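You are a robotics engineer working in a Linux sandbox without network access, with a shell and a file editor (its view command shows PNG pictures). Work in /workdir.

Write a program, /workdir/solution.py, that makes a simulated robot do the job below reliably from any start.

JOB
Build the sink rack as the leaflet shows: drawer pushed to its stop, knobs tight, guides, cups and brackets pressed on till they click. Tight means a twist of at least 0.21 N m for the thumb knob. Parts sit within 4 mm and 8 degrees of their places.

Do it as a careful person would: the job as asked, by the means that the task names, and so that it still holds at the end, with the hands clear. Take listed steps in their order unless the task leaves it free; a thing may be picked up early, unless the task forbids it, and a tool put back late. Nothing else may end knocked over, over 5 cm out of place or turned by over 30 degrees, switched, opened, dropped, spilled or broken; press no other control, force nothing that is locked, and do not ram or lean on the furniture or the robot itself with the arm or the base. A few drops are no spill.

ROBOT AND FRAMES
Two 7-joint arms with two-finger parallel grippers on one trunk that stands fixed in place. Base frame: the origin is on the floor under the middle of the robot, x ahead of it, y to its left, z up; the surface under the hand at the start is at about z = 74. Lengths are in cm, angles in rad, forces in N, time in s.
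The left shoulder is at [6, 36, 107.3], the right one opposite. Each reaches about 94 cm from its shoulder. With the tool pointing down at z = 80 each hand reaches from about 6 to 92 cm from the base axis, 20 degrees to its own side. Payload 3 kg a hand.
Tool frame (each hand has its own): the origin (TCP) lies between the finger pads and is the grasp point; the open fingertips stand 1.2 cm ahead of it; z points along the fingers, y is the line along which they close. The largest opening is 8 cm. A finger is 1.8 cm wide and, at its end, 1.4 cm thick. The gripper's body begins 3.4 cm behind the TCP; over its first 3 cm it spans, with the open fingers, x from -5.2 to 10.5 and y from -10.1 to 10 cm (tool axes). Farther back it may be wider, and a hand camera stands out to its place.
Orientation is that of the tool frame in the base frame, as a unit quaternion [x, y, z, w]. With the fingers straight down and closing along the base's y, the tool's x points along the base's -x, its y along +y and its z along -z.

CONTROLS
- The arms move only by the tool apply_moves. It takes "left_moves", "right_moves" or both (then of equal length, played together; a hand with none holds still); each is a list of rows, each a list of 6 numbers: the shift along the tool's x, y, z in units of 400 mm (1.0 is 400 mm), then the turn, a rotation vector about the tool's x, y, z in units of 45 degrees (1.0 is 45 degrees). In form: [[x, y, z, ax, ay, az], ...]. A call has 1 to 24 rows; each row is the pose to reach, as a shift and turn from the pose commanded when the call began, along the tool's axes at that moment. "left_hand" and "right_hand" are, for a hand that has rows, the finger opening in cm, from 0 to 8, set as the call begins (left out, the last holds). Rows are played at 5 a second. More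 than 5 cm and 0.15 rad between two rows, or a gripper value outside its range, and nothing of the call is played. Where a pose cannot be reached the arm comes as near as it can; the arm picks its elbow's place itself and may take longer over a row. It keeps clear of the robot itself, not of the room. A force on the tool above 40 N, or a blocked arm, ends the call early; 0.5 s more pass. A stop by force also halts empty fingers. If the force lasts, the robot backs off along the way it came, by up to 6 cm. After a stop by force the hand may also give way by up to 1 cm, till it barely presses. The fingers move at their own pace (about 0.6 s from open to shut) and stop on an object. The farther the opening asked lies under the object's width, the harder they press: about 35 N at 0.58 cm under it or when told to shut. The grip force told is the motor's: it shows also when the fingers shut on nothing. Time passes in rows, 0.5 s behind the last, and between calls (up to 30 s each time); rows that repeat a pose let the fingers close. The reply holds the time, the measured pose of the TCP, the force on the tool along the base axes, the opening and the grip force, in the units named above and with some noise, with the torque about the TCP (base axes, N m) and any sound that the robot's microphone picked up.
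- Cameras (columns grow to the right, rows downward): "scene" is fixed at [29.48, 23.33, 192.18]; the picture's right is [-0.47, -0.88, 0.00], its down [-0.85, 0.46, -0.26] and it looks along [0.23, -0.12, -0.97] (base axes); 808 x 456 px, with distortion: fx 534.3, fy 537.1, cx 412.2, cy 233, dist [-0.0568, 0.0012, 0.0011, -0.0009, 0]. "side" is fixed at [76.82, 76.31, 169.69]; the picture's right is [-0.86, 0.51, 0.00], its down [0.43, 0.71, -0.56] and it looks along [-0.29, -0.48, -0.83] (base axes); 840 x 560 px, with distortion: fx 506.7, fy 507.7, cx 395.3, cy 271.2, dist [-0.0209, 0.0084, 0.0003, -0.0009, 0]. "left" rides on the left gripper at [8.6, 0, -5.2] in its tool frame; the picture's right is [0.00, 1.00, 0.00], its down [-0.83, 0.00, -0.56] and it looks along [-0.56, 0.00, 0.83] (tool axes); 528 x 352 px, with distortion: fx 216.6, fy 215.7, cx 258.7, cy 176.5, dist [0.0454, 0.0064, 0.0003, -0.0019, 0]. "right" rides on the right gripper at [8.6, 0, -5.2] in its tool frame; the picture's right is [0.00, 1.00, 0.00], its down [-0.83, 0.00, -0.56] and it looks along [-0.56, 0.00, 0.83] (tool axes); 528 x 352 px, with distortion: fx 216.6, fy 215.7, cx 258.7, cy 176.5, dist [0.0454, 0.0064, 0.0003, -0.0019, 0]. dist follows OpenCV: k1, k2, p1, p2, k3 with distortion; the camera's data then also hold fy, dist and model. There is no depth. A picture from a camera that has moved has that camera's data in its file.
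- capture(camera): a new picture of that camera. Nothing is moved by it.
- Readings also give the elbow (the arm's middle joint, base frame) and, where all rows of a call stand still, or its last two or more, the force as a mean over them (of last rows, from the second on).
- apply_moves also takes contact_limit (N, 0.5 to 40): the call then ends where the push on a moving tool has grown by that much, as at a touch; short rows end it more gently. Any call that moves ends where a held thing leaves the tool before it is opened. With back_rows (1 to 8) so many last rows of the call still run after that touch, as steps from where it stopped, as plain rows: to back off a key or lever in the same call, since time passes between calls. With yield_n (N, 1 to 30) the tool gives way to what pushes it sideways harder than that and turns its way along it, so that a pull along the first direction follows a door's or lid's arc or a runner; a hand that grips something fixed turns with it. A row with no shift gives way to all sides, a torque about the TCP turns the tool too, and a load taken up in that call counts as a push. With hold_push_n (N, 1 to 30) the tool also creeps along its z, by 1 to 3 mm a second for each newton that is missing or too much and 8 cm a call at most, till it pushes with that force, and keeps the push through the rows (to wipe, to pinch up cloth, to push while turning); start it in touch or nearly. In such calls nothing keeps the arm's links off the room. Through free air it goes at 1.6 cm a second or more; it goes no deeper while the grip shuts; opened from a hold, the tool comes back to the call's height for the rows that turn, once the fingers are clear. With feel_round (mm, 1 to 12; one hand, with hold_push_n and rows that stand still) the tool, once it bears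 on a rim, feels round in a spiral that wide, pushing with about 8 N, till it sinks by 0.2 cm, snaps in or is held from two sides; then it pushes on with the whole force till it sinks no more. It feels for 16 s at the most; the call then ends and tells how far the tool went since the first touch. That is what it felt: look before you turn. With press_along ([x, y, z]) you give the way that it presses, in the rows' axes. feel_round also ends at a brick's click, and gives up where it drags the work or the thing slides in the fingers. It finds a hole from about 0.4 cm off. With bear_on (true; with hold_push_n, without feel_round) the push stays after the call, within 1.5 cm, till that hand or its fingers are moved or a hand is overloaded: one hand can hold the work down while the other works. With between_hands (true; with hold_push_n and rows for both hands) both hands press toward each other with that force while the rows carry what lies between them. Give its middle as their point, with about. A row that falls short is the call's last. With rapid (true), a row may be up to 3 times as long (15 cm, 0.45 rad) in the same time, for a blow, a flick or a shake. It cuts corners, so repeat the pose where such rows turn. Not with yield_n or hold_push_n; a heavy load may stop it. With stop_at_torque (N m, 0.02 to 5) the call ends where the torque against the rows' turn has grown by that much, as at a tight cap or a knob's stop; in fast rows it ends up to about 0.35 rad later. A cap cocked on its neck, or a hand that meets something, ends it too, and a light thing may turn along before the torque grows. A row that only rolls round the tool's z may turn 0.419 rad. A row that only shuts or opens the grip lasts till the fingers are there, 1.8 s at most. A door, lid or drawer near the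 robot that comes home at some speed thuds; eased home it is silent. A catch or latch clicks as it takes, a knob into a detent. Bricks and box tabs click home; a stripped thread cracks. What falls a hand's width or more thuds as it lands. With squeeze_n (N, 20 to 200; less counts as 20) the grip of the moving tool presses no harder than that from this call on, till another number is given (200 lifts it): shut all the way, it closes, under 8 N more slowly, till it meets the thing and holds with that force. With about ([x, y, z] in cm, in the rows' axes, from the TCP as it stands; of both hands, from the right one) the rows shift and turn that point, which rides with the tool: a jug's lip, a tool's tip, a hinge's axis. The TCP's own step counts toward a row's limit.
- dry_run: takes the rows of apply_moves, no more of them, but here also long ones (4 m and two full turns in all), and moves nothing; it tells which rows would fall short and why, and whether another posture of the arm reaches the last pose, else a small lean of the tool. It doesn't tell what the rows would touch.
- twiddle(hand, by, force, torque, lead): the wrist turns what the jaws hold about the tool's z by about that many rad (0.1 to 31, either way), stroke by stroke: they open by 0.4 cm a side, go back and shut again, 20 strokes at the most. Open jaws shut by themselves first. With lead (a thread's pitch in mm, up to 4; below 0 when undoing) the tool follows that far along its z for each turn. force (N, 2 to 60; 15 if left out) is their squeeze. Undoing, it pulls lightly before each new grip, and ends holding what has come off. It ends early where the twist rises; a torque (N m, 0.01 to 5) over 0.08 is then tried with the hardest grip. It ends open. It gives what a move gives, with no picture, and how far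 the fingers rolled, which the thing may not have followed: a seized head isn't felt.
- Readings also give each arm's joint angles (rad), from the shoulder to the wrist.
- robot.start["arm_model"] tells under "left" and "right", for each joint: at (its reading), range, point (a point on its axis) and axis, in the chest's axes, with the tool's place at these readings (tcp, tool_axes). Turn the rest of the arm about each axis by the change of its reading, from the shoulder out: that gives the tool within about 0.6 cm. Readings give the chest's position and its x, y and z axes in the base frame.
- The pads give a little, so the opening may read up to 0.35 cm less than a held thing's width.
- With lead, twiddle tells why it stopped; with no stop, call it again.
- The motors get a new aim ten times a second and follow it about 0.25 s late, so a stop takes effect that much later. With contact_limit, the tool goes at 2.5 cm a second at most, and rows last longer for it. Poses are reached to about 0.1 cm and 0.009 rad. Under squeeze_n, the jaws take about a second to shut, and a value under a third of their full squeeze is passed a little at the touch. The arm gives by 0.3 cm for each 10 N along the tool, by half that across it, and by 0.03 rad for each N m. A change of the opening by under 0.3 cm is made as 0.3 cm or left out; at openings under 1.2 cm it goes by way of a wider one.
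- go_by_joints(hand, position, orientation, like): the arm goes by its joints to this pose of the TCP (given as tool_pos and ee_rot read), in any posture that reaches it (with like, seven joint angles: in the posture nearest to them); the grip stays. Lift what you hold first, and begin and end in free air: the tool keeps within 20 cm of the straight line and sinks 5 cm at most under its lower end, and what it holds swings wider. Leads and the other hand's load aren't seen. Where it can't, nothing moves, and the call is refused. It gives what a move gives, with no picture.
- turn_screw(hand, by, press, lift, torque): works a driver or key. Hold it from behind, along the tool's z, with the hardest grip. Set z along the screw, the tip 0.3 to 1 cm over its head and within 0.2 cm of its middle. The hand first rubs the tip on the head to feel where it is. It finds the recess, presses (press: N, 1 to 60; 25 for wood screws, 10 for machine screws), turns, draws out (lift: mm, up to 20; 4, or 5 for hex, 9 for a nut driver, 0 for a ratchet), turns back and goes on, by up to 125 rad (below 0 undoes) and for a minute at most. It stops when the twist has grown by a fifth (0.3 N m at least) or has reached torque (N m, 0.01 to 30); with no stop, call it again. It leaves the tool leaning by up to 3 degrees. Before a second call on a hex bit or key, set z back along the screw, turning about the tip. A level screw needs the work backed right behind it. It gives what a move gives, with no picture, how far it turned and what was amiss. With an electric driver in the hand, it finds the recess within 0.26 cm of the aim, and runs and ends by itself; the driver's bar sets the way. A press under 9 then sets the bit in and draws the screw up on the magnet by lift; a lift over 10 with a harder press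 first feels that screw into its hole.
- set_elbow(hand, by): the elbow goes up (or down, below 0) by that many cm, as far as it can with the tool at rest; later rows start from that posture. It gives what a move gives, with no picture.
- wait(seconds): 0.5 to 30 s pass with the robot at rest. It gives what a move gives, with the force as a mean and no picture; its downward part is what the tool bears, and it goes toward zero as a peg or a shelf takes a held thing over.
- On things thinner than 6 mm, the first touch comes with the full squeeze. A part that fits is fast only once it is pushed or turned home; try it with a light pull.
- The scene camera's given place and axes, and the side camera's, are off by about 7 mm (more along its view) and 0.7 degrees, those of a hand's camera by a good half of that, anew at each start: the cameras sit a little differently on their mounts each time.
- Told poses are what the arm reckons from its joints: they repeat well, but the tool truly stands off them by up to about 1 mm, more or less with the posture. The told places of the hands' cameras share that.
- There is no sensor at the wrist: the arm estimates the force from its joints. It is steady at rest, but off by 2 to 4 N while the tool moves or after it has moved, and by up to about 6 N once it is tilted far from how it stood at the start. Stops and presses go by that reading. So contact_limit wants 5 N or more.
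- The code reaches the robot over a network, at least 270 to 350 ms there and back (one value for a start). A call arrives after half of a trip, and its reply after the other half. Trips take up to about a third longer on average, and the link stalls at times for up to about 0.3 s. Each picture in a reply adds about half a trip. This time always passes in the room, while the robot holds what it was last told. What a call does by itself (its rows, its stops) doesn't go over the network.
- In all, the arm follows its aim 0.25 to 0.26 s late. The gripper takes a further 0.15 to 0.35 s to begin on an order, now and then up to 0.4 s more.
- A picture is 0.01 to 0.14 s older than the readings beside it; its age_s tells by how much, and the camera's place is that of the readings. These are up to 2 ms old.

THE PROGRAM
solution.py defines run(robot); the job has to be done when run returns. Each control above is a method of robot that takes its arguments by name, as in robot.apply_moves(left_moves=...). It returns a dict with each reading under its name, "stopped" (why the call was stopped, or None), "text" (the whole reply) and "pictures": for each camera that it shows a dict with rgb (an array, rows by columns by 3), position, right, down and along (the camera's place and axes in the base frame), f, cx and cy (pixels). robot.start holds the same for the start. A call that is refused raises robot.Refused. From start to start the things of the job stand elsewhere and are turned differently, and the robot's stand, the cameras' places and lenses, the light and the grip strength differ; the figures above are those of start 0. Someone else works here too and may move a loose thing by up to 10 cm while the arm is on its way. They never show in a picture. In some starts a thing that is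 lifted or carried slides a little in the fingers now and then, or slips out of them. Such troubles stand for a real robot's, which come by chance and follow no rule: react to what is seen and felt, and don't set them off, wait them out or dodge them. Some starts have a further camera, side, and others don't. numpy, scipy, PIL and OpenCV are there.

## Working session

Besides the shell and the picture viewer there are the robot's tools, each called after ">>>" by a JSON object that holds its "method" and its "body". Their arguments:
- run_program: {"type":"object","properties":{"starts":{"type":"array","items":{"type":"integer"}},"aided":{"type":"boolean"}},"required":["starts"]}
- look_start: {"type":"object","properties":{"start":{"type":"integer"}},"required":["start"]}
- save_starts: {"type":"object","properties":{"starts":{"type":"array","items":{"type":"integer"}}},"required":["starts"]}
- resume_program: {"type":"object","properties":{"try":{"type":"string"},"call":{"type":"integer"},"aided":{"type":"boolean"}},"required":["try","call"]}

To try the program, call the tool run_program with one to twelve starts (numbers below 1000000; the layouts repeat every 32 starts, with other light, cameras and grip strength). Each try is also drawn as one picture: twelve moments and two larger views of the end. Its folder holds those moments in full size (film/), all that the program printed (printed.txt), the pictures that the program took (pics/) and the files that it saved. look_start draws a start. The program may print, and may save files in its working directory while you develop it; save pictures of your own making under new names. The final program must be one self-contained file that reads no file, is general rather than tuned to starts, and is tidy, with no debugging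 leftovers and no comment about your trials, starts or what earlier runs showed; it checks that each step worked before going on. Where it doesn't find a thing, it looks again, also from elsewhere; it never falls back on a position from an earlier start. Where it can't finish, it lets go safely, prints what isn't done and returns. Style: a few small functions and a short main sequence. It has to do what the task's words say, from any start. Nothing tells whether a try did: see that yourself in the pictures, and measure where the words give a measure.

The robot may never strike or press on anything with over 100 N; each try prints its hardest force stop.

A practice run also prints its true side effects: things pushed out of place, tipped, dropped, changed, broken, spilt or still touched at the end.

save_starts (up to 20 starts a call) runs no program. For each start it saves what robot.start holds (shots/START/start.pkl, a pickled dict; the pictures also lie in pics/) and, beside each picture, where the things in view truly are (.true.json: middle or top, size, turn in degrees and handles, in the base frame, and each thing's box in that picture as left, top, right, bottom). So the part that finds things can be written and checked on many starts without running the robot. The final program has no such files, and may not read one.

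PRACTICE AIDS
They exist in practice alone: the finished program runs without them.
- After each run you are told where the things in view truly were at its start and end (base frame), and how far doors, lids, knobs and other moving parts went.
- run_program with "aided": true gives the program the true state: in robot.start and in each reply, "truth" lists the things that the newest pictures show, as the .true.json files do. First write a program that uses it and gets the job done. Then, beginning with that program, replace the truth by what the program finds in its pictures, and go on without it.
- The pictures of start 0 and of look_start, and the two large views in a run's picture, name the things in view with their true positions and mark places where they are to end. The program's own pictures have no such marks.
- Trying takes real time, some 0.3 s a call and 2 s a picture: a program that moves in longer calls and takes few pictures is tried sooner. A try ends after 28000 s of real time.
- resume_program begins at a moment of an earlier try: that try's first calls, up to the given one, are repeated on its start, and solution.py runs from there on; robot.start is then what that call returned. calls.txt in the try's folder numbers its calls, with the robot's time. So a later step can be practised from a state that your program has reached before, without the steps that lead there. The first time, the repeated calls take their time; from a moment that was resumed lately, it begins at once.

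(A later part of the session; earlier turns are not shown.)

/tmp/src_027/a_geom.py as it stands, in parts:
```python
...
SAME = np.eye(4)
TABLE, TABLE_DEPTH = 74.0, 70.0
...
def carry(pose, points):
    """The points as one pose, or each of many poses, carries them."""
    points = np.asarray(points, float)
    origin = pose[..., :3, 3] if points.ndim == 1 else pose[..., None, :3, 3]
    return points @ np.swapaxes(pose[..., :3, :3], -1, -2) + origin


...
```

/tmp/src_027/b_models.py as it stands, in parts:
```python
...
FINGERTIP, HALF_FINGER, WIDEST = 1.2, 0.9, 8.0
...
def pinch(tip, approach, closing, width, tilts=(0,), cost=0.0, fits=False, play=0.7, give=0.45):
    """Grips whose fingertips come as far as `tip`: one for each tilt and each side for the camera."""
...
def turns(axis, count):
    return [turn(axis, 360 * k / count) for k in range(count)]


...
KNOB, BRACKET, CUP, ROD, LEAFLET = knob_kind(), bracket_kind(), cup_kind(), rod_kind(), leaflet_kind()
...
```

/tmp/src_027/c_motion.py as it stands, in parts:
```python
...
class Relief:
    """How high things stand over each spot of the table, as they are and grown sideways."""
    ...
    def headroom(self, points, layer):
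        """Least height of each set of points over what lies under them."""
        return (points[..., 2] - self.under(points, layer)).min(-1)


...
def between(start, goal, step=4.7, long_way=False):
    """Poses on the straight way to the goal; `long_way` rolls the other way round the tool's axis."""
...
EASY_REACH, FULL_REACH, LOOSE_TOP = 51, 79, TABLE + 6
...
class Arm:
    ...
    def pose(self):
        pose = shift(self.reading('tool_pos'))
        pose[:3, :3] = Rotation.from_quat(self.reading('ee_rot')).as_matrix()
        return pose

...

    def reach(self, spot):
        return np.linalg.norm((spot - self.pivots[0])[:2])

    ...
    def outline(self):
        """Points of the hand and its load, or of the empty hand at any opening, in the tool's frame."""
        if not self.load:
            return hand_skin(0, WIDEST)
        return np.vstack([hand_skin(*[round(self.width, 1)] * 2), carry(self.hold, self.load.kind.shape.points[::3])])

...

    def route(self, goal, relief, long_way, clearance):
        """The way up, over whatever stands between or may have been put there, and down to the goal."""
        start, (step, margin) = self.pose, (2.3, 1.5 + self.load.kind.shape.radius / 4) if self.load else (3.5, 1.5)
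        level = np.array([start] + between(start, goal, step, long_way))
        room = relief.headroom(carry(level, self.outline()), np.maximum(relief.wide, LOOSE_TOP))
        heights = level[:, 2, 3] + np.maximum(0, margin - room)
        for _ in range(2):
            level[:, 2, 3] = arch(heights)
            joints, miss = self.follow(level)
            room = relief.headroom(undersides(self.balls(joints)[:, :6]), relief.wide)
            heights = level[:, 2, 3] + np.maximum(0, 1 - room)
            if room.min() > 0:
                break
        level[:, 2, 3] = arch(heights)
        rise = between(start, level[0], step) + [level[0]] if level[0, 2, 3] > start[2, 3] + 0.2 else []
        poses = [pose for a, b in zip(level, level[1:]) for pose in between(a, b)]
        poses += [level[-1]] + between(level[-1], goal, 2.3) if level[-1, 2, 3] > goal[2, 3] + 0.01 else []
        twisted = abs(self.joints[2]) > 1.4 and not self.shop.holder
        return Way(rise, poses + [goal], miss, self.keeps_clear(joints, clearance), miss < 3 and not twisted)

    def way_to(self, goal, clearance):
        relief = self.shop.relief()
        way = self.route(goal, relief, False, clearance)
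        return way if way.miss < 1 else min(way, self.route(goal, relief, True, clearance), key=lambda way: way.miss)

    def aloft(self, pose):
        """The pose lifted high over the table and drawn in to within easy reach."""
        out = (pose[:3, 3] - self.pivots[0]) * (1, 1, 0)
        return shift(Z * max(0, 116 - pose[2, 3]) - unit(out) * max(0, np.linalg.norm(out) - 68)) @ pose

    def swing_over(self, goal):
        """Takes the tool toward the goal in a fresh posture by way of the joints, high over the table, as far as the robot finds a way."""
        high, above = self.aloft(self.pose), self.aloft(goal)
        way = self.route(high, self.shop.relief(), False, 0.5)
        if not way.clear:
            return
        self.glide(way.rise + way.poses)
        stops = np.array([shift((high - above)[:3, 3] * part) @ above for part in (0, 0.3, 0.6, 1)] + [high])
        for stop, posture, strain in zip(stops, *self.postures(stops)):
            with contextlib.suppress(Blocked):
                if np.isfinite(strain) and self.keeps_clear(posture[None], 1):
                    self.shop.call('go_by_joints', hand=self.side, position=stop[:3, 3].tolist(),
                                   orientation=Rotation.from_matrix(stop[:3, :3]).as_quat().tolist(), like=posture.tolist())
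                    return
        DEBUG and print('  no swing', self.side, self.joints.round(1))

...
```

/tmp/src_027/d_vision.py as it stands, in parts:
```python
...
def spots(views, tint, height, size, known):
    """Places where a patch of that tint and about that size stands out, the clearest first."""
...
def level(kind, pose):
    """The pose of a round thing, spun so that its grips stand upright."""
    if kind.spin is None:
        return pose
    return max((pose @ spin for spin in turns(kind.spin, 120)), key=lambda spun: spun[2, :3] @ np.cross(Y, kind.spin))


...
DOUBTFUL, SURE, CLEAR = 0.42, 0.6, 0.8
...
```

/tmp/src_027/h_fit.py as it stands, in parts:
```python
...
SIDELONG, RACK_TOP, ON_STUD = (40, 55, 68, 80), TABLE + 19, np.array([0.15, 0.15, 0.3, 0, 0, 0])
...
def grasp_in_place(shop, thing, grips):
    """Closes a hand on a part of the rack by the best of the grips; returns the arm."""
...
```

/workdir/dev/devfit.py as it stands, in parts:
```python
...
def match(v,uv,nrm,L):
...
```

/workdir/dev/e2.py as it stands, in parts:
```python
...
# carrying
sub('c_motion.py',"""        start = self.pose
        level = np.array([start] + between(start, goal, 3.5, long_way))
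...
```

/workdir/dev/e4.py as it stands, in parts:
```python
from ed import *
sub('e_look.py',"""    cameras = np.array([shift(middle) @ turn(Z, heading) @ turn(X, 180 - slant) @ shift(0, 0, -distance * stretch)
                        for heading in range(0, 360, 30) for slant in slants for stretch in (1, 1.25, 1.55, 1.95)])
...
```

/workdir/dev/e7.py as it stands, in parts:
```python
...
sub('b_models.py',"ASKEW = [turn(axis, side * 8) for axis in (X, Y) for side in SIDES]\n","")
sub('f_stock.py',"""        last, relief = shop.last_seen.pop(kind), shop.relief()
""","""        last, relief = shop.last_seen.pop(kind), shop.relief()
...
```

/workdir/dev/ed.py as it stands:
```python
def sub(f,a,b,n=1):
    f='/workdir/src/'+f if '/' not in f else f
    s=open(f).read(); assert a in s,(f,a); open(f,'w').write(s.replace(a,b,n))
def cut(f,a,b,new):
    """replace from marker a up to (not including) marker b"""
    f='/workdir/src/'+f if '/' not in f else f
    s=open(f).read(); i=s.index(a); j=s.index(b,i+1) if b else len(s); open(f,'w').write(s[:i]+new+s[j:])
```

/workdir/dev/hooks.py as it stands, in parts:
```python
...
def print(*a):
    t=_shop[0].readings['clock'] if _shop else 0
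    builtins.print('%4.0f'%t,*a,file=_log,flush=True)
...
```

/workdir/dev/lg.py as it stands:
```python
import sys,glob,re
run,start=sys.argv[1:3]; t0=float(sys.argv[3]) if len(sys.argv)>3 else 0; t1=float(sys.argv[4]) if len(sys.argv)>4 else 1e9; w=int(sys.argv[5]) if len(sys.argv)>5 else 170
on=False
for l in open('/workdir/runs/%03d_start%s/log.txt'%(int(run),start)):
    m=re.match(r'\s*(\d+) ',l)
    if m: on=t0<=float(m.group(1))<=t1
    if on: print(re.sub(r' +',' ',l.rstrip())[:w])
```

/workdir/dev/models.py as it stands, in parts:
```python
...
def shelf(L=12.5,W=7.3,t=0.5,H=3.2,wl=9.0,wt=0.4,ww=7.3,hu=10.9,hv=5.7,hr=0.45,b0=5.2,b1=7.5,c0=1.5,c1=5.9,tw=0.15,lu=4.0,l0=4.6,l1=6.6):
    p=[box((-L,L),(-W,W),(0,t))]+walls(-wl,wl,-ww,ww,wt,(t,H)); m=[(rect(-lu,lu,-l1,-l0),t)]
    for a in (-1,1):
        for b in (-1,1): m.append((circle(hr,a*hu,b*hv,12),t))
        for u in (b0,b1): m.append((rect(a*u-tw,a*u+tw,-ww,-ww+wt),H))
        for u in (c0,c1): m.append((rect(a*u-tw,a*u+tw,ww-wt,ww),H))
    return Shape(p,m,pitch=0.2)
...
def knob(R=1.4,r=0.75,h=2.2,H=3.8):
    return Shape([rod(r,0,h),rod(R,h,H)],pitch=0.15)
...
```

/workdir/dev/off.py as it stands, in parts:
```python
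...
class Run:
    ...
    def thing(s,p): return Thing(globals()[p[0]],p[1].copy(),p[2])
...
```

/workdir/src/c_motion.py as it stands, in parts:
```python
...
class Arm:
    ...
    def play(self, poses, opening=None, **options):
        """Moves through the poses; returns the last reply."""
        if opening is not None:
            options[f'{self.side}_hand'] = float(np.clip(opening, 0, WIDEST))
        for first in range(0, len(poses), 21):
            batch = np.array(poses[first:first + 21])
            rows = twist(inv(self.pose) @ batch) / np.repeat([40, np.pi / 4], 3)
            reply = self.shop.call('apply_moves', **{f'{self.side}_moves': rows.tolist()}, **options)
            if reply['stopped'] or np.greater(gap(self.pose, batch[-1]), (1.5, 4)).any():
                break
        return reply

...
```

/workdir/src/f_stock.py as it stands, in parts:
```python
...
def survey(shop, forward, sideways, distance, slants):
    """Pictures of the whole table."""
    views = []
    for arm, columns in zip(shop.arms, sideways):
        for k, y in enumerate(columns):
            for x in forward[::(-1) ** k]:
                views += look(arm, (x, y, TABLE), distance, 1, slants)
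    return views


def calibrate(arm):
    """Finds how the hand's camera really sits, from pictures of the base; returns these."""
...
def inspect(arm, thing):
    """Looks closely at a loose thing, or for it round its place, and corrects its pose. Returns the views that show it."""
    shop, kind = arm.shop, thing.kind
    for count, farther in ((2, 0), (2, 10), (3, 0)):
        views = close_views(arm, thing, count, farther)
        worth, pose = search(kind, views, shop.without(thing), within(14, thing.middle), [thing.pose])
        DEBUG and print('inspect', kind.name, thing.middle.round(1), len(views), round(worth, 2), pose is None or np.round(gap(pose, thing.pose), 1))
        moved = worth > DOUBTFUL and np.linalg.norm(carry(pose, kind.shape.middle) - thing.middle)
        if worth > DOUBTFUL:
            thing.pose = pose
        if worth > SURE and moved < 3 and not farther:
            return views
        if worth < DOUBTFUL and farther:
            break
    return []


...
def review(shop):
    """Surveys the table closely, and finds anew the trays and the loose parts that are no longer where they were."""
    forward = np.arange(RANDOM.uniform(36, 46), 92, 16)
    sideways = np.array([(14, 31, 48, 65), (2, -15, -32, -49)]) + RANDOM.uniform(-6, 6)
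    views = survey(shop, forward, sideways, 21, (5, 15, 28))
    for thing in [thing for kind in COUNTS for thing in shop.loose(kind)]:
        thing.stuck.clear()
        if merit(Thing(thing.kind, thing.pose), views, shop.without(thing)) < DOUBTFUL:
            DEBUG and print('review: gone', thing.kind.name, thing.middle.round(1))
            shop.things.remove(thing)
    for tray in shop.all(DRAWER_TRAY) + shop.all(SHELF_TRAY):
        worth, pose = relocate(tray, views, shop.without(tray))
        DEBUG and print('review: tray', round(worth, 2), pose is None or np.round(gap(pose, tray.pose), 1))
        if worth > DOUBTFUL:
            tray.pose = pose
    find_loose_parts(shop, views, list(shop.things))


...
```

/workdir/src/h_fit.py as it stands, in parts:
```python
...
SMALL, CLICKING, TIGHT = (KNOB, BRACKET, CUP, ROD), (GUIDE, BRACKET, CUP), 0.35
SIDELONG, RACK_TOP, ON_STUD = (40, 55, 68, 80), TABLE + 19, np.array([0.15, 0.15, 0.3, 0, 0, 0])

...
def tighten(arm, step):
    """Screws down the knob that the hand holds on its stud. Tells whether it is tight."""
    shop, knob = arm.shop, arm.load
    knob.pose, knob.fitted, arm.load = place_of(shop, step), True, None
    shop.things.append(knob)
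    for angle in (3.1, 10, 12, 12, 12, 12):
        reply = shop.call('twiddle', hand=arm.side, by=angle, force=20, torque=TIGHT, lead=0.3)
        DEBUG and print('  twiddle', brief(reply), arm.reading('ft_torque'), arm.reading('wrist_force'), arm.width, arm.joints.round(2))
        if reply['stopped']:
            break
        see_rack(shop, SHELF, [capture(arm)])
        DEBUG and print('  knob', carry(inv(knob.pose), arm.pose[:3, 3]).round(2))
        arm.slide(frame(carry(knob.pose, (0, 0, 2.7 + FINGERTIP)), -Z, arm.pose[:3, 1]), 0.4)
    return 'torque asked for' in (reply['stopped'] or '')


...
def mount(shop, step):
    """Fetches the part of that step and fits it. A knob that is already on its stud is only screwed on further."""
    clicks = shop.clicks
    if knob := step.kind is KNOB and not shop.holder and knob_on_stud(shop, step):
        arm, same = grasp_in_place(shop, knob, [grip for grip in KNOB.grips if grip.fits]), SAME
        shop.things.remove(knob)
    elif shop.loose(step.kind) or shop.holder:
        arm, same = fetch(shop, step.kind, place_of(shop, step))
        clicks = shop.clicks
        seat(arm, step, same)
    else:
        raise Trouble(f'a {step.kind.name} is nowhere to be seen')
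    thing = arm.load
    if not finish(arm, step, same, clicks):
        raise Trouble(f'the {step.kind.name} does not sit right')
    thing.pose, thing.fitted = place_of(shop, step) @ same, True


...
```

```bash
cd /workdir/dev; python lg.py 27 92 2500 2600 170; echo ...; python lg.py 27 92 2870 3070 170; awk '$2>3030 && $2<3056' ../runs/027_start92/trace.txt | cut -c1-220; echo; echo 63;  python lg.py 27 63 1795 1850 200;  awk '$2>1810 && $2<1832' ../runs/027_start63/trace.txt | cut -c1-220
```

```text
2508 rack 2 0.44 [-0.06 -0.07 -0.02 -0.08 0.12 -0.17]
2508 check bracket 1.19 3 [-0.05 0.02 -0.01 0.79 -0.01 0.28] 0.07 0.8
2510 CHECKPOINT 13 884
2524 inspect bracket [ 92.7 -44.8 74.7] 2 1.26 [0.1 0.4]
2524 drag bracket [ 92.7 -44.8 74.8] [-1.7 -1. 0. ] [ 0.55 0.15 -0.82]
2533 front 1.32
2533 shift [0.02 0.19]
2540 touch [0.56 0.22] [-1.2 -0.9 2.3] ose now lies on the row's line, as far along as the tool got
2542 press 7 {}
2556 inspect bracket [ 90.9 -45.8 74.7] 2 1.35 [1.6 0.6]
2556 drag bracket [ 92.3 -45. 74.7] [-2.3 8.7 0. ] [ 0.56 -0.14 -0.82]
2563 front 1.22
2563 shift [0.03 0.26]
2586 inspect bracket [ 92.3 -45. 74.7] 2 1.33 [0. 0.3]
2586 pick bracket [ 92.4 -45. 74.8] left [0. 0. 1.] 1.1 0.7 inf 0.0 0.45 [-0.7 -0.72 -0. ]
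2586 there is no way to take the bracket
...
2874 review: tray 1.68 [0. 0.]
2874 review: tray 1.18 [0. 0.3]
2892 inspect bracket [ 92.4 -45. 74.7] 2 1.28 [0. 0.2]
2892 drag bracket [ 92.4 -45. 74.8] [-2.8 -2.8 0. ] [ 0.55 0.15 -0.82]
2902 front 1.32
2902 shift [0.02 0.39]
2910 touch [0.55 0.35] [-1.4 0. 0.8] ose now lies on the row's line, as far along as the tool got
2913 press 7 {}
2926 inspect bracket [ 89.6 -47.9 74.8] 2 1.39 [2.6 2.8]
2926 pick bracket [ 91.4 -46. 74.8] right [-1.2 1.6 -0.8] 4.3 0.7 23.0 2.1 0.54 [ 0.42 0.28 -0.86]
2939 front 1.15
2939 shift [0.02 0.22]
2946 clasp right 4.3 4.25 33.0 [-0.6 -0.2 1.4] -0.06
2949 held right 1 4.25 [0.66 0.54] [ 0.01 -0.01 -0.01 0.34 1.19 -0.13]
2949 options right inf 16.7 48
2949 meeting 8 10.4 [ 63. -28. 97.] [[0.32, 0.95, 0.04], [-0.23, -0.78, -0.58]]
2967 held right 2 4.25 [0.53 0.54] [ 0.03 -0.01 0. 0.56 0.2 0.41]
2975 clasp left 2 1.95 32.8 [-1.1 2.6 -1.2] -0.06
2979 held left 2 1.95 [0.57 0.58] [-0.08 -0.04 0.03 0.06 0.15 0.63]
2984 options left inf 13.2 69
2984 meeting 8 10.0 [ 66. -24. 101.] [[-0.29, -0.91, -0.29], [0.03, 0.98, -0.21]]
2998 held left 2 1.93 [0.65 0.66] [ 0.05 0.02 -0.03 -0.57 0.07 -0.19]
3007 clasp right 4.3 4.25 32.5 [ 1.6 -0.2 2.5] 0.02
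3011 held right 2 4.25 [0.64 0.64] [ 0.03 -0.01 -0.01 0.52 1.71 0.51]
3016 options right inf 8.5 14
3016 meeting 8 8.3 [ 69. -17. 97.] [[-0.17, 0.98, -0.08], [0.32, -0.54, -0.77]]
3029 held right 2 4.25 [0.59 0.61] [-0.11 -0.02 0.09 -0.47 -1.16 0.49]
3036 clasp left 1.2 1.15 32.9 [-0.2 0. 0.8] 0.01
3041 held left 2 1.15 [0.51 0.51] [-0.08 -0.01 -0.05 -0.78 1.19 -0.44]
3045 options left inf 5.3 0
3045 meeting 8 9.6 [ 67. -29. 106.] [[0.18, -0.86, -0.48], [-0.17, 0.98, -0.04]]
3052 the robot refused: row 1 steps farther than a row can; nothing moved
3055 the other arm is in the way
3055 the other arm is in the way
3059 the other arm is in the way
3068 find rack 3 1.24 [0.08 0.26]
3068 rack 3 0.57 [-0. -0.03 0.04 0.03 0.18 0.05]
3068 options left inf 5.3 0
3068 meeting 6 11.5 [ 65. 26. 105.] [[0.13, -0.99, 0.01], [0.03, 0.98, -0.2]]
1096 3032.2 apply_moves left 3 [67.75, -14.13, 99.46] [-0.051, 0.944, -0.29, 0.152] [0.405, 0.644, 0.325, 1.609, 0.223, 0.302, 0.522] [-0.5, 2.5, 0.1] 2.65
1097 3034.4 apply_moves left 7 [68.62, -15.57, 97.23] [-0.051, 0.944, -0.29, 0.152] [0.438, 0.724, 0.304, 1.532, 0.206, 0.297, 0.536] [0.2, 2.0, 0.7] 2.65
1098 3036.1 apply_moves left 3 [68.59, -15.61, 97.24] [-0.05, 0.944, -0.288, 0.155] [0.447, 0.723, 0.295, 1.532, 0.201, 0.295, 0.541] [-0.2, 0.0, 0.8] 1.15
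1099 3037.8 apply_moves right 2 [68.57, -17.37, 96.85] [0.623, -0.391, -0.452, -0.504] [-0.86, 1.134, 1.11, 1.71, 0.571, 1.115, -2.342] [3.0, 0.0, -0.2] 4.85
1100 3039.4 apply_moves right 4 [69.05, -20.39, 97.11] [0.623, -0.391, -0.452, -0.505] [-0.89, 1.133, 1.098, 1.677, 0.552, 1.175, -2.33] [2.6, 2.3, 0.9] 4.85
1101 3040.8 apply_moves right 2 [69.78, -24.22, 97.42] [0.624, -0.391, -0.452, -0.504] [-0.918, 1.138, 1.08, 1.621, 0.527, 1.255, -2.314] [1.9, 1.4, 1.1] 4.85
1104 3043.8 apply_moves right 4 [70.32, -27.15, 97.64] [0.624, -0.391, -0.452, -0.504] [-0.935, 1.147, 1.066, 1.571, 0.508, 1.319, -2.3] [2.1, 0.1, 0.7] 4.85
1105 3045.0 apply_moves right 2 [70.83, -30.6, 98.0] [0.623, -0.391, -0.452, -0.505] [-0.951, 1.159, 1.051, 1.501, 0.487, 1.396, -2.283] [2.4, -0.1, 2.7] 4.85
1106 3047.2 apply_moves right 6 [72.13, -44.71, 105.37] [0.575, -0.439, -0.508, -0.468] [-0.956, 1.203, 1.016, 1.089, 0.496, 1.784, -1.951] [3.0, -0.6, 1.7] 7.95
1107 3052.4 apply_moves left 21 [67.47, -27.6, 105.2] [0.842, 0.236, -0.019, 0.485] [0.157, 1.206, 1.091, 1.141, -0.529, 0.36, -1.833] [0.1, 0.0, -3.1] 1.15
1108 3052.4 apply_moves left 4 [67.47, -27.6, 105.2] [0.842, 0.236, -0.019, 0.485] [0.157, 1.206, 1.091, 1.141, -0.529, 0.36, -1.833] [0.1, 0.0, -3.1] 1.15
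1109 3055.3 apply_moves right 7 [68.2, -40.73, 101.17] [0.651, -0.65, -0.279, -0.277] [-1.056, 0.62, 0.935, 1.752, 0.33, 1.178, -1.906] [0.6, 0.0, 2.0] 7.95

63
1812 inspect knob [45.9 36.1 75.8] 2 1.05 [0.1 0.3]
1812 pick knob [45.9 36.1 75.8] left [0.8 0. 1. ] 1.6 0.4 9.6 4.8 0.11 [ 0.02 -0.26 -0.97]
1816 front 1.24
1816 shift [0.01 0.16]
1825 STOP 619 stopped in row 1 (left hand): the force on the tool passed its limit at 40 N (the readings are from after the stop); the commanded pose is now the mea
1826 clasp left 1.6 1.5 35.5 [-1.1 -2.5 2.4] -0.07
1830 held left 1 1.5 [0.44 0.3 ] [-0.11 0.01 -0.13 -0.03 -0.79 -0.06]
1830 options left inf 4.1 3
1830 meeting 8 5.7 [61. 36. 85.] [[-0.28, -0.82, -0.5], [0.86, 0.29, -0.43]]
1844 held left 2 1.5 [0.31 0.21] [-0.1 0.02 -0.15 -0.3 -1.3 -0.33]
612 1812.0 apply_moves left 21 [45.69, 35.57, 81.13] [0.861, 0.495, -0.101, 0.059] [-0.325, 0.201, 0.293, 2.635, 0.325, 0.459, -2.433] [0.5, -0.7, 2.0] 8.0
614 1816.4 apply_moves left 10 [45.63, 38.59, 82.27] [0.666, 0.734, -0.088, 0.099] [-0.363, 0.145, 0.283, 2.686, 0.641, 0.38, -2.162] [0.2, -1.2, 0.7] 8.0
616 1818.7 apply_moves left 3 [45.63, 37.68, 79.26] [0.668, 0.733, -0.089, 0.093] [-0.354, 0.255, 0.305, 2.663, 0.675, 0.297, -2.19] [-0.6, -1.1, 2.1] 2.42
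617 1820.8 apply_moves left 6 [45.9, 37.15, 77.11] [0.668, 0.733, -0.089, 0.093] [-0.361, 0.337, 0.328, 2.635, 0.705, 0.236, -2.22] [-0.1, -1.2, 3.1] 2.42
618 1823.4 apply_moves left 9 [45.77, 36.97, 76.48] [0.669, 0.732, -0.085, 0.097] [-0.379, 0.363, 0.356, 2.634, 0.738, 0.199, -2.251] [-0.3, -1.3, 5.9] 2.42
619 1824.9 apply_moves left 3 [45.74, 36.95, 76.47] [0.669, 0.732, -0.086, 0.095] [-0.37, 0.361, 0.347, 2.634, 0.728, 0.204, -2.241] [-1.3, -2.0, 2.7] 1.5
620 1826.3 apply_moves left 3 [45.74, 36.95, 76.47] [0.669, 0.733, -0.086, 0.095] [-0.37, 0.361, 0.347, 2.634, 0.728, 0.202, -2.241] [-1.1, -2.5, 2.4] 1.5
621 1828.2 apply_moves left 5 [45.71, 36.99, 78.98] [0.669, 0.733, -0.086, 0.095] [-0.354, 0.265, 0.326, 2.663, 0.689, 0.271, -2.19] [-0.7, -2.6, -0.1] 1.5
622 1829.5 apply_moves left 2 [45.72, 36.96, 81.93] [0.669, 0.733, -0.086, 0.095] [-0.342, 0.157, 0.307, 2.69, 0.639, 0.354, -2.126] [-0.6, -0.9, 0.9] 1.5
```

```bash
cd /workdir/dev; echo 65; python lg.py 27 65 325 365 250; awk '$2>335 && $2<352' ../runs/027_start65/trace.txt | cut -c1-220; python lg.py 27 65 2745 2800 170; echo 72; python lg.py 27 72 2690 2990 200
```

```text
65
 331 inspect guide [ 69.9 -32.6 74.5] 2 0.98 [0. 0.4]
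 331 drag guide [ 70. -32.6 74.5] [ 1.6 -5.8 0. ] [-0. 0. -1.]
 337 front 1.03
 337 shift [0.02 0.09]
 344 touch [0.37 0.22] [ 0.6 -0.3 1.8] ose now lies on the row's line, as far along as the tool got
 347 STOP 123 stopped in row 11 (right hand): the force on the tool passed its limit at 40 N (the readings are from after the stop); the commanded pose is now the m
 347 press 7 {} stops so far: 1, the hardest at 40 N | stopped in row 11 (right hand): the force on the tool passed its limit at 40 N (the readings are from after the stop)
 358 inspect guide [ 70.6 -34.6 74.5] 2 0.84 [0.2 6.8]
 358 pick guide [ 70.6 -34.4 74.5] right [-1.2 0. 1. ] 7.6 0.7 17.0 8.0 0.34 [-0.21 0.15 -0.97]
 364 front 1.11
 364 shift [0.03 0.44]
118 337.3 apply_moves right 10 [69.97, -32.59, 82.38] [0.046, 0.999, 0.003, -0.001] [-0.241, 0.649, 0.309, 1.85, -0.284, 0.688, 0.323] [-0.2, 0.4, 0.5] 7.99
120 339.8 apply_moves right 3 [69.93, -32.64, 79.15] [0.046, 0.999, -0.001, 0.0] [-0.216, 0.712, 0.279, 1.836, -0.311, 0.637, 0.342] [-0.2, 0.5, 0.4] 0.0
121 341.8 apply_moves right 6 [69.95, -32.71, 76.96] [0.042, 0.999, -0.001, 0.0] [-0.206, 0.757, 0.264, 1.819, -0.323, 0.606, 0.34] [0.2, 0.4, 1.5] 0.0
122 344.5 apply_moves right 9 [69.98, -32.65, 76.2] [0.042, 0.999, -0.001, 0.0] [-0.201, 0.775, 0.258, 1.812, -0.326, 0.597, 0.344] [0.6, -0.3, 1.8] 0.0
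123 347.4 apply_moves right 21 [70.65, -34.58, 76.19] [0.042, 0.999, 0.0, 0.0] [-0.225, 0.789, 0.257, 1.784, -0.319, 0.611, 0.305] [-0.8, 1.9, 0.8] 0.0
124 349.0 apply_moves right 4 [70.59, -34.53, 79.14] [0.042, 0.999, 0.0, 0.0] [-0.236, 0.724, 0.272, 1.81, -0.3, 0.648, 0.295] [0.0, 0.9, -1.2] 0.0
125 350.0 apply_moves right 1 [70.62, -34.64, 82.14] [0.041, 0.999, 0.0, 0.0] [-0.25, 0.663, 0.288, 1.826, -0.278, 0.693, 0.279] [0.2, 1.2, 0.0] 0.0
126 351.2 apply_moves right 2 [70.64, -34.54, 82.78] [0.042, 0.999, 0.0, 0.0] [-0.25, 0.653, 0.291, 1.826, -0.274, 0.703, 0.278] [0.1, 0.4, -1.9] 0.0
2747 clasp right 0.96 0.86 32.1 [-0.3 0. -0.5] 0.05
2750 held right 1 0.86 [0.68 0.43] [-0. -0.03 -0.03 0.23 0.81 0.16]
2750 options right inf 4.2 0
2750 meeting 8 7.9 [ 69. -23. 101.] [[-0.08, 0.99, 0.07], [-0.08, -0.92, -0.38]]
2765 held right 2 0.86 [0.48 0.32] [-0. -0.02 -0.02 0.2 0.84 -0.03]
2769 clasp left 0.96 2.38 0.1 [ 2.1 0.3 -0.6] 5.86
2774 the left hand did not get hold of the rod
2792 find rack 3 1.13 [0.06 0.1 ]
2792 rack 3 0.56 [ 0.01 -0.02 -0.05 -0.02 0.09 -0.01]
2792 options right inf 4.2 0
2792 meeting 8 8.2 [ 57. 33. 104.] [[-0.37, 0.93, -0.08], [0.56, -0.81, -0.17]]
72
2706 twiddle fingers rolled: 5.55 | strokes: 9 [-0.28 0.14 0. ] [ 0.1 3. -1.6] 4.28 [ 2.86 -1.16 -1.85 1.5 -1.11 1.33 2.07]
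2706 rack 1 0.45 [-0. 0.01 -0. 0.03 0.01 -0.01]
2706 knob [ 0.34 -0.07 3.88]
2772 twiddle fingers rolled: 6.562 | strokes: 9 [-0.22 0.05 0.01] [-0.3 2.3 -1.3] 4.12 [ 2.86 -1.16 -1.85 1.51 -1.12 1.32 1.94]
2772 rack 1 0.48 [-0.01 0.02 0.01 -0.02 0.03 -0.01]
2772 knob [ 0.2 -0.04 3.87]
2838 twiddle fingers rolled: 6.58 | strokes: 9 [-0.22 0.01 0.08] [-0.2 2.5 -2.8] 4.28 [ 2.86 -1.22 -1.79 1.49 -1.19 1.39 1.95]
2838 rack 1 0.47 [-0.01 -0.02 0.02 -0. 0.02 0.03]
2838 knob [-0.06 -0.12 3.75]
2905 twiddle fingers rolled: 6.597 | strokes: 9 [-0.3 0.07 0.17] [ 0.3 1.5 -3.5] 4.19 [ 2.86 -1.2 -1.81 1.48 -1.16 1.38 1.94]
2905 rack 1 0.49 [ 0.03 -0. -0.01 -0. 0.03 0.05]
2905 knob [ 0.08 -0.03 4. ]
2909 the knob does not sit right
2936 find rack 3 1.27 [0.05 0.28]
2936 rack 3 0.53 [ 0.02 0.01 -0.06 -0.06 -0.01 -0.04]
2948 on stud 0.81 [-0.03 -0.2 0.02]
2958 clasp left 2.8 2.67 26.9 [0.2 0.9 2.1] -0.06
2977 STOP 1011 the twist at the wrist rose to the torque asked for
2977 twiddle fingers rolled: 1.518 | strokes: 2 | stopped: the twist at the wrist rose to the torque asked for [ 0.06 -0.03 -0.11] [0.1 0.4 0.9] 4.19 [ 0.32 0.55 0.23 1.72 -0.15 0.9 -1.68]
2983 rack 2 0.45 [-0.17 -0.22 0.03 -0.08 0.1 -0.86]
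2983 check knob 0.79 3 [ 0.13 -0.18 -0.01 -0.87 0.44 4.54] 0.21 1.0
2985 CHECKPOINT 12 1017
```

```bash
cd /workdir/dev; cat > drops.py <<'E'
import glob,re,numpy as np
for d in sorted(glob.glob('/workdir/runs/02[3-9]_start*')+glob.glob('/workdir/runs/03*_start*')):
    try: T=[l for l in open(d+'/trace.txt')]
    except: continue
    L=open(d+'/log.txt').read().split('\n')
    for i,l in enumerate(L):
        m=re.match(r'\s*(\d+) the (\w+) has left the (\w+)',l)
        if not m: continue
        t,kind,side=float(m.group(1)),m.group(2),m.group(3)
        c=[x for x in T if x.split()[3]==side and float(x.split()[1])<t+0.6][-1]; pos=np.array(eval(re.findall(r'\[([^\]]*)\]',c)[0]))
        land=None
        for x in L[i+1:i+40]:
            g=re.match(r'\s*\d+ (?:pick|drag) %s \[([^\]]*)\]'%kind,x) or re.match(r'\s*\d+ inspect %s \[([^\]]*)\] \d (?:1\.|0\.[789])'%kind,x)
            if g: land=np.array(g.group(1).split(),float); break
        print(d[-12:].strip('/s'),int(t),kind,pos.round(),land,land is not None and np.linalg.norm((land-pos)[:2]).round())
E
python drops.py | sort -k3,3
```

```text
027_start67 2531 bracket [ 62. -20. 103.] [ 67.3 -26.6  76. ] 8.0
027_start72 3160 bracket [ 63. -18.  95.] [ 64.1 -24.6  75.1] 6.0
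024_start70 2611 cup [ 43. -13.  90.] None False
025_start48 2723 cup [ 74. -18.  84.] [ 73.6 -15.5  77.9] 3.0
027_start72 3539 cup [64. 62. 88.] [59.5 63.6 76.9] 5.0
024_start50 719 drawer [ 59. -32.  85.] [ 57.8 -25.   77.3] 7.0
024_start64 556 guide [57. 25. 79.] None False
025_start102 563 guide [58. -1. 82.] [58.  -1.1 76.7] 0.0
025_start57 729 guide [64. 22. 87.] None False
027_start69 464 guide [68.  2. 91.] [72.7 -1.  75.8] 5.0
027_start85 462 guide [ 84. -39.  81.] [ 86.  -37.2  74.5] 3.0
024_start46 981 knob [72. 25. 92.] [68.4 25.  75.8] 3.0
025_start53 317 knob [72. -1. 84.] [75.3  1.7 77.3] 4.0
025_start54 1894 knob [ 64. -21.  93.] [ 65.3 -23.8  75.6] 3.0
025_start54 2224 knob [56. 15. 90.] [ 71.4 -19.6  75.3] 38.0
027_start72 1219 knob [67. -7. 98.] [58.7 -1.7 75.9] 10.0
027_start72 1364 knob [ 68. -11. 102.] [67.5 -2.6 75.9] 8.0
027_start72 1455 knob [54. 10. 88.] [54.2  5.1 75.2] 5.0
027_start85 2143 knob [58. 19. 96.] None False
027_start85 324 knob [ 63. -16.  79.] [ 63.8 -16.7  76.3] 1.0
024_start66 769 post [60. 28. 89.] [71.1 22.9 74.8] 12.0
025_start53 1176 post [65. 40. 92.] [65.3 39.9 81.4] 0.0
027_start67 881 post [ 60.  25. 100.] [52.5 22.3 74.8] 8.0
027_start72 698 post [60. 33. 89.] [60.4 24.8 74.7] 9.0
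```

```bash
cd /workdir/dev; cat ed.py; python - <<'E'
from ed import *
sub('h_fit',"""    for angle in (3.1, 10, 12, 12, 12, 12):""","""    for angle in (3.1, 10, *[12] * 6):""")
sub('h_fit',"(0, 0, 2.7 + FINGERTIP)), -Z","(0, 0, OVER_RIBS + FINGERTIP)), -Z")
sub('h_fit',"SIDELONG, RACK_TOP, ON_STUD = (40, 55, 68, 80), TABLE + 19, np.array([0.15, 0.15, 0.3, 0, 0, 0])",
 "SIDELONG, RACK_TOP, OVER_RIBS, ON_STUD = (40, 55, 68, 80), TABLE + 19, 3.05, np.array([0.15, 0.15, 0.3, 0, 0, 0])")
sub('h_fit','''    """Screws down the knob that the hand holds on its stud. Tells whether it is tight."""''',
 '''    """Screws down the knob that the hand holds on its stud, with the fingertips higher than the shelf. Tells whether it is tight."""''')
sub('h_fit',"""            if worth > DOUBTFUL:
                return knob
""","""            if worth > DOUBTFUL:
                knob.pose[2, 3] = place[2, 3]
                return knob
""")
sub('h_fit',"""        arm, same = grasp_in_place(shop, knob, [grip for grip in KNOB.grips if grip.fits]), SAME
""","""        grips = [grip for pose in turns(Z, 8) for grip in pinch(OVER_RIBS * Z, -Z, pose[:3, 1], 2.8)]
        arm, same = grasp_in_place(shop, knob, grips), SAME
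""")
sub('c_motion',"""            batch = np.array(poses[first:first + 21])
""","""            batch = np.array(between(self.pose, poses[first]) + poses[first + 1:first + 21])
""")
sub('g_hold',"""        else:
            break
    return views
""","""        else:
            thing.stuck.clear()
            break
    return views
""")
sub('f_stock',"""        thing.stuck.clear()
""","")
E
grep -n "\.play(\|\.glide(" ../src/*.py
```

```text
def sub(f,a,b,n=1):
    f='/workdir/src/'+f if '/' not in f else f
    s=open(f).read(); assert a in s,(f,a); open(f,'w').write(s.replace(a,b,n))
def cut(f,a,b,new):
    """replace from marker a up to (not including) marker b"""
    f='/workdir/src/'+f if '/' not in f else f
    s=open(f).read(); i=s.index(a); j=s.index(b,i+1) if b else len(s); open(f,'w').write(s[:i]+new+s[j:])
../src/c_motion.py:242:        stopped = self.play(poses, opening)['stopped']
../src/c_motion.py:247:        self.glide(between(self.pose, goal, step), opening)
../src/c_motion.py:291:        self.glide(way.rise + way.poses)
../src/c_motion.py:310:                    self.glide(way.rise)
../src/c_motion.py:312:                self.glide(way.rise + way.poses, opening)
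../src/g_hold.py:131:    stopped = arm.play(between(arm.pose, goal, step) + [goal], contact_limit=limit)['stopped']
../src/g_hold.py:144:        if short > min(grip.give, 0.3) + 0.2 or not arm.play([arm.pose] * 3, 0)['stopped']:
../src/g_hold.py:148:        arm.play([arm.pose] * 2, grip.opening)
../src/g_hold.py:160:    arm.play([arm.pose] * 2, loosely(arm.grip).opening)
../src/g_hold.py:165:    reply = arm.play([arm.pose] * rows + list(poses), hold_push_n=force, press_along=(-arm.pose[2, :3]).tolist(), **options)
../src/h_fit.py:71:    arm.play([shift(-0.25 * unit(way)) @ arm.pose])
../src/h_fit.py:73:    arm.play([arm.pose] * 2, arm.grip.opening)
../src/h_fit.py:161:        arm.play(between(arm.pose, raised(arm.pose, 0.35), 0.2) + [raised(goal, 0.75)] * 2)Traceback (most recent call last):
  File "<stdin>", line 2, in <module>
  File "/workdir/dev/ed.py", line 3, in sub
    s=open(f).read(); assert a in s,(f,a); open(f,'w').write(s.replace(a,b,n))
      ~~~~^^^
FileNotFoundError: [Errno 2] No such file or directory: '/workdir/src/h_fit'
```

```bash
cd /workdir/dev; python - <<'E'
from ed import *
sub('h_fit.py',"""    for angle in (3.1, 10, 12, 12, 12, 12):""","""    for angle in (3.1, 10, *[12] * 6):""")
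sub('h_fit.py',"(0, 0, 2.7 + FINGERTIP)), -Z","(0, 0, OVER_RIBS + FINGERTIP)), -Z")
sub('h_fit.py',"SIDELONG, RACK_TOP, ON_STUD = (40, 55, 68, 80), TABLE + 19, np.array([0.15, 0.15, 0.3, 0, 0, 0])",
 "SIDELONG, RACK_TOP, OVER_RIBS, ON_STUD = (40, 55, 68, 80), TABLE + 19, 3.05, np.array([0.15, 0.15, 0.3, 0, 0, 0])")
sub('h_fit.py','''    """Screws down the knob that the hand holds on its stud. Tells whether it is tight."""''',
 '''    """Screws down the knob that the hand holds on its stud, with the fingertips higher than the shelf. Tells whether it is tight."""''')
sub('h_fit.py',"""            if worth > DOUBTFUL:
                return knob
""","""            if worth > DOUBTFUL:
                knob.pose[2, 3] = place[2, 3]
                return knob
""")
sub('h_fit.py',"""        arm, same = grasp_in_place(shop, knob, [grip for grip in KNOB.grips if grip.fits]), SAME
""","""        grips = [grip for pose in turns(Z, 16)[:8] for grip in pinch(OVER_RIBS * Z, -Z, pose[:3, 1], 2.8)]
        arm, same = grasp_in_place(shop, knob, grips), SAME
""")
sub('c_motion.py',"""            batch = np.array(poses[first:first + 21])
""","""            batch = np.array(between(self.pose, poses[first]) + poses[first + 1:first + 21])
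""")
sub('g_hold.py',"""        else:
            break
    return views
""","""        else:
            thing.stuck.clear()
            break
    return views
""")
sub('f_stock.py',"""        thing.stuck.clear()
""","")
sub('c_motion.py',"""    def route(self, goal, relief, long_way, clearance):""","""    def route(self, goal, relief, clearance, long_way=False, inland=False):""")
sub('c_motion.py',"""        room = relief.headroom(carry(level, self.outline()), np.maximum(relief.wide, LOOSE_TOP))
""","""        if inland:
            level[:, :2, 3] = self.shop.drawn_in(level[:, :2, 3])
        room = relief.headroom(carry(level, self.outline()), np.maximum(relief.wide, LOOSE_TOP))
""")
cut('c_motion.py',"    def way_to(","    def aloft(",'''    def way_to(self, goal, clearance):
        """The best way to the goal. A load is kept away from the table's edges if the arm can manage it."""
        relief = self.shop.relief()
        way = self.route(goal, relief, clearance, inland=bool(self.load))
        if self.load and not (way.clear and way.miss < 1):
            way = self.route(goal, relief, clearance)
        return way if way.miss < 1 else min(way, self.route(goal, relief, clearance, long_way=True), key=lambda way: way.miss)

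''')
sub('c_motion.py',"self.route(high, self.shop.relief(), False, 0.5)","self.route(high, self.shop.relief(), 0.5)")
sub('e_look.py',"""    def reach(self, spot):
""",'''    def drawn_in(self, spots):
        """The spots of a way, drawn in from the table's edges except near its ends."""
        inner = Relief.CORNER + Relief.CELL * np.argwhere(self.table > 17)
        leeway = 1.2 * np.linalg.norm(spots[:, None] - spots[[0, -1]], axis=2).min(1, keepdims=True)
        return np.clip(np.clip(spots, inner.min(0), inner.max(0)), spots - leeway, spots + leeway)

    def reach(self, spot):
''')
E
grep -n "route(" ../src/*.py; cat rs.py; cat names.py | head -30
```

```text
../src/c_motion.py:255:    def route(self, goal, relief, clearance, long_way=False, inland=False):
../src/c_motion.py:280:        way = self.route(goal, relief, clearance, inland=bool(self.load))
../src/c_motion.py:282:            way = self.route(goal, relief, clearance)
../src/c_motion.py:283:        return way if way.miss < 1 else min(way, self.route(goal, relief, clearance, long_way=True), key=lambda way: way.miss)
../src/c_motion.py:293:        way = self.route(high, self.shop.relief(), 0.5)
"""a Shop as it was at a picture of a run"""
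from plan import *
def shop_at(run,start,t):
    r=Run(run,start); i=max(k for k,c in enumerate(r.clocks) if c<=t+0.6); st=r.states[i]
    shop=shop_of(r.dir+'/cp_0.pkl'); shop.things=r.things(i)
    for a in shop.arms:
        d=st['arms'][a.side]; R=shop.readings
        R[a.side+'_tool_pos'],R[a.side+'_ee_rot'],R[a.side+'_joint angles'],R[a.side+'_width']=d['pose'][:3,3],Rotation.from_matrix(d['pose'][:3,:3]).as_quat(),d['joints'],d['width']
        a.hold,a.camera_fix,a.load=d['hold'],d['fix'],d['load'] and r.thing(d['load'])
        if a.load: a.grip=min(a.load.kind.grips,key=lambda g:np.abs(g.pose-inv(a.hold)).sum())
    return shop,r
"""undefined global names and unknown attributes in solution.py"""
import ast,builtins,re,sys,symtable
src=open('/workdir/solution.py').read(); top=symtable.symtable(src,'s','exec')
G={s.get_name() for s in top.get_symbols() if s.is_assigned() or s.is_imported() or s.is_namespace()}; used=set()
def walk(t):
    for s in t.get_symbols():
        if s.is_referenced() and (s.is_global() or t is top):
            used.add(s.get_name())
            if s.get_name() not in G and not hasattr(builtins,s.get_name()): print('undefined',s.get_name(),'in',t.get_name())
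    for c in t.get_children(): walk(c)
walk(top); print('unused',sorted(G-used))
tree=ast.parse(src); defs={}
for n in ast.walk(tree):
    if isinstance(n,ast.FunctionDef): defs.setdefault(n.name,[]).append(n)
attrs=set(defs)|{n.attr for n in ast.walk(tree) if isinstance(n,ast.Attribute) and isinstance(n.ctx,ast.Store)}|{n.target.id for n in ast.walk(tree) if isinstance(n,ast.AnnAssign)}
for n in ast.walk(tree):
    if isinstance(n,ast.Attribute) and isinstance(n.value,ast.Name) and n.value.id in('shop','arm','giver','taker','step','thing','grip','view','kind','relief') and n.attr not in attrs: print('attr',n.value.id,n.attr,n.lineno)
    if isinstance(n,ast.Call) and isinstance(n.func,ast.Name) and len(defs.get(n.func.id,[]))==1 and not any(isinstance(a,ast.Starred) for a in n.args):
        a=defs[n.func.id][0].args; k=len(n.args)+len(n.keywords)
        if k<len(a.args)-len(a.defaults) or (k>len(a.args) and not a.vararg and not a.kwarg): print('args',n.func.id,n.lineno)
```

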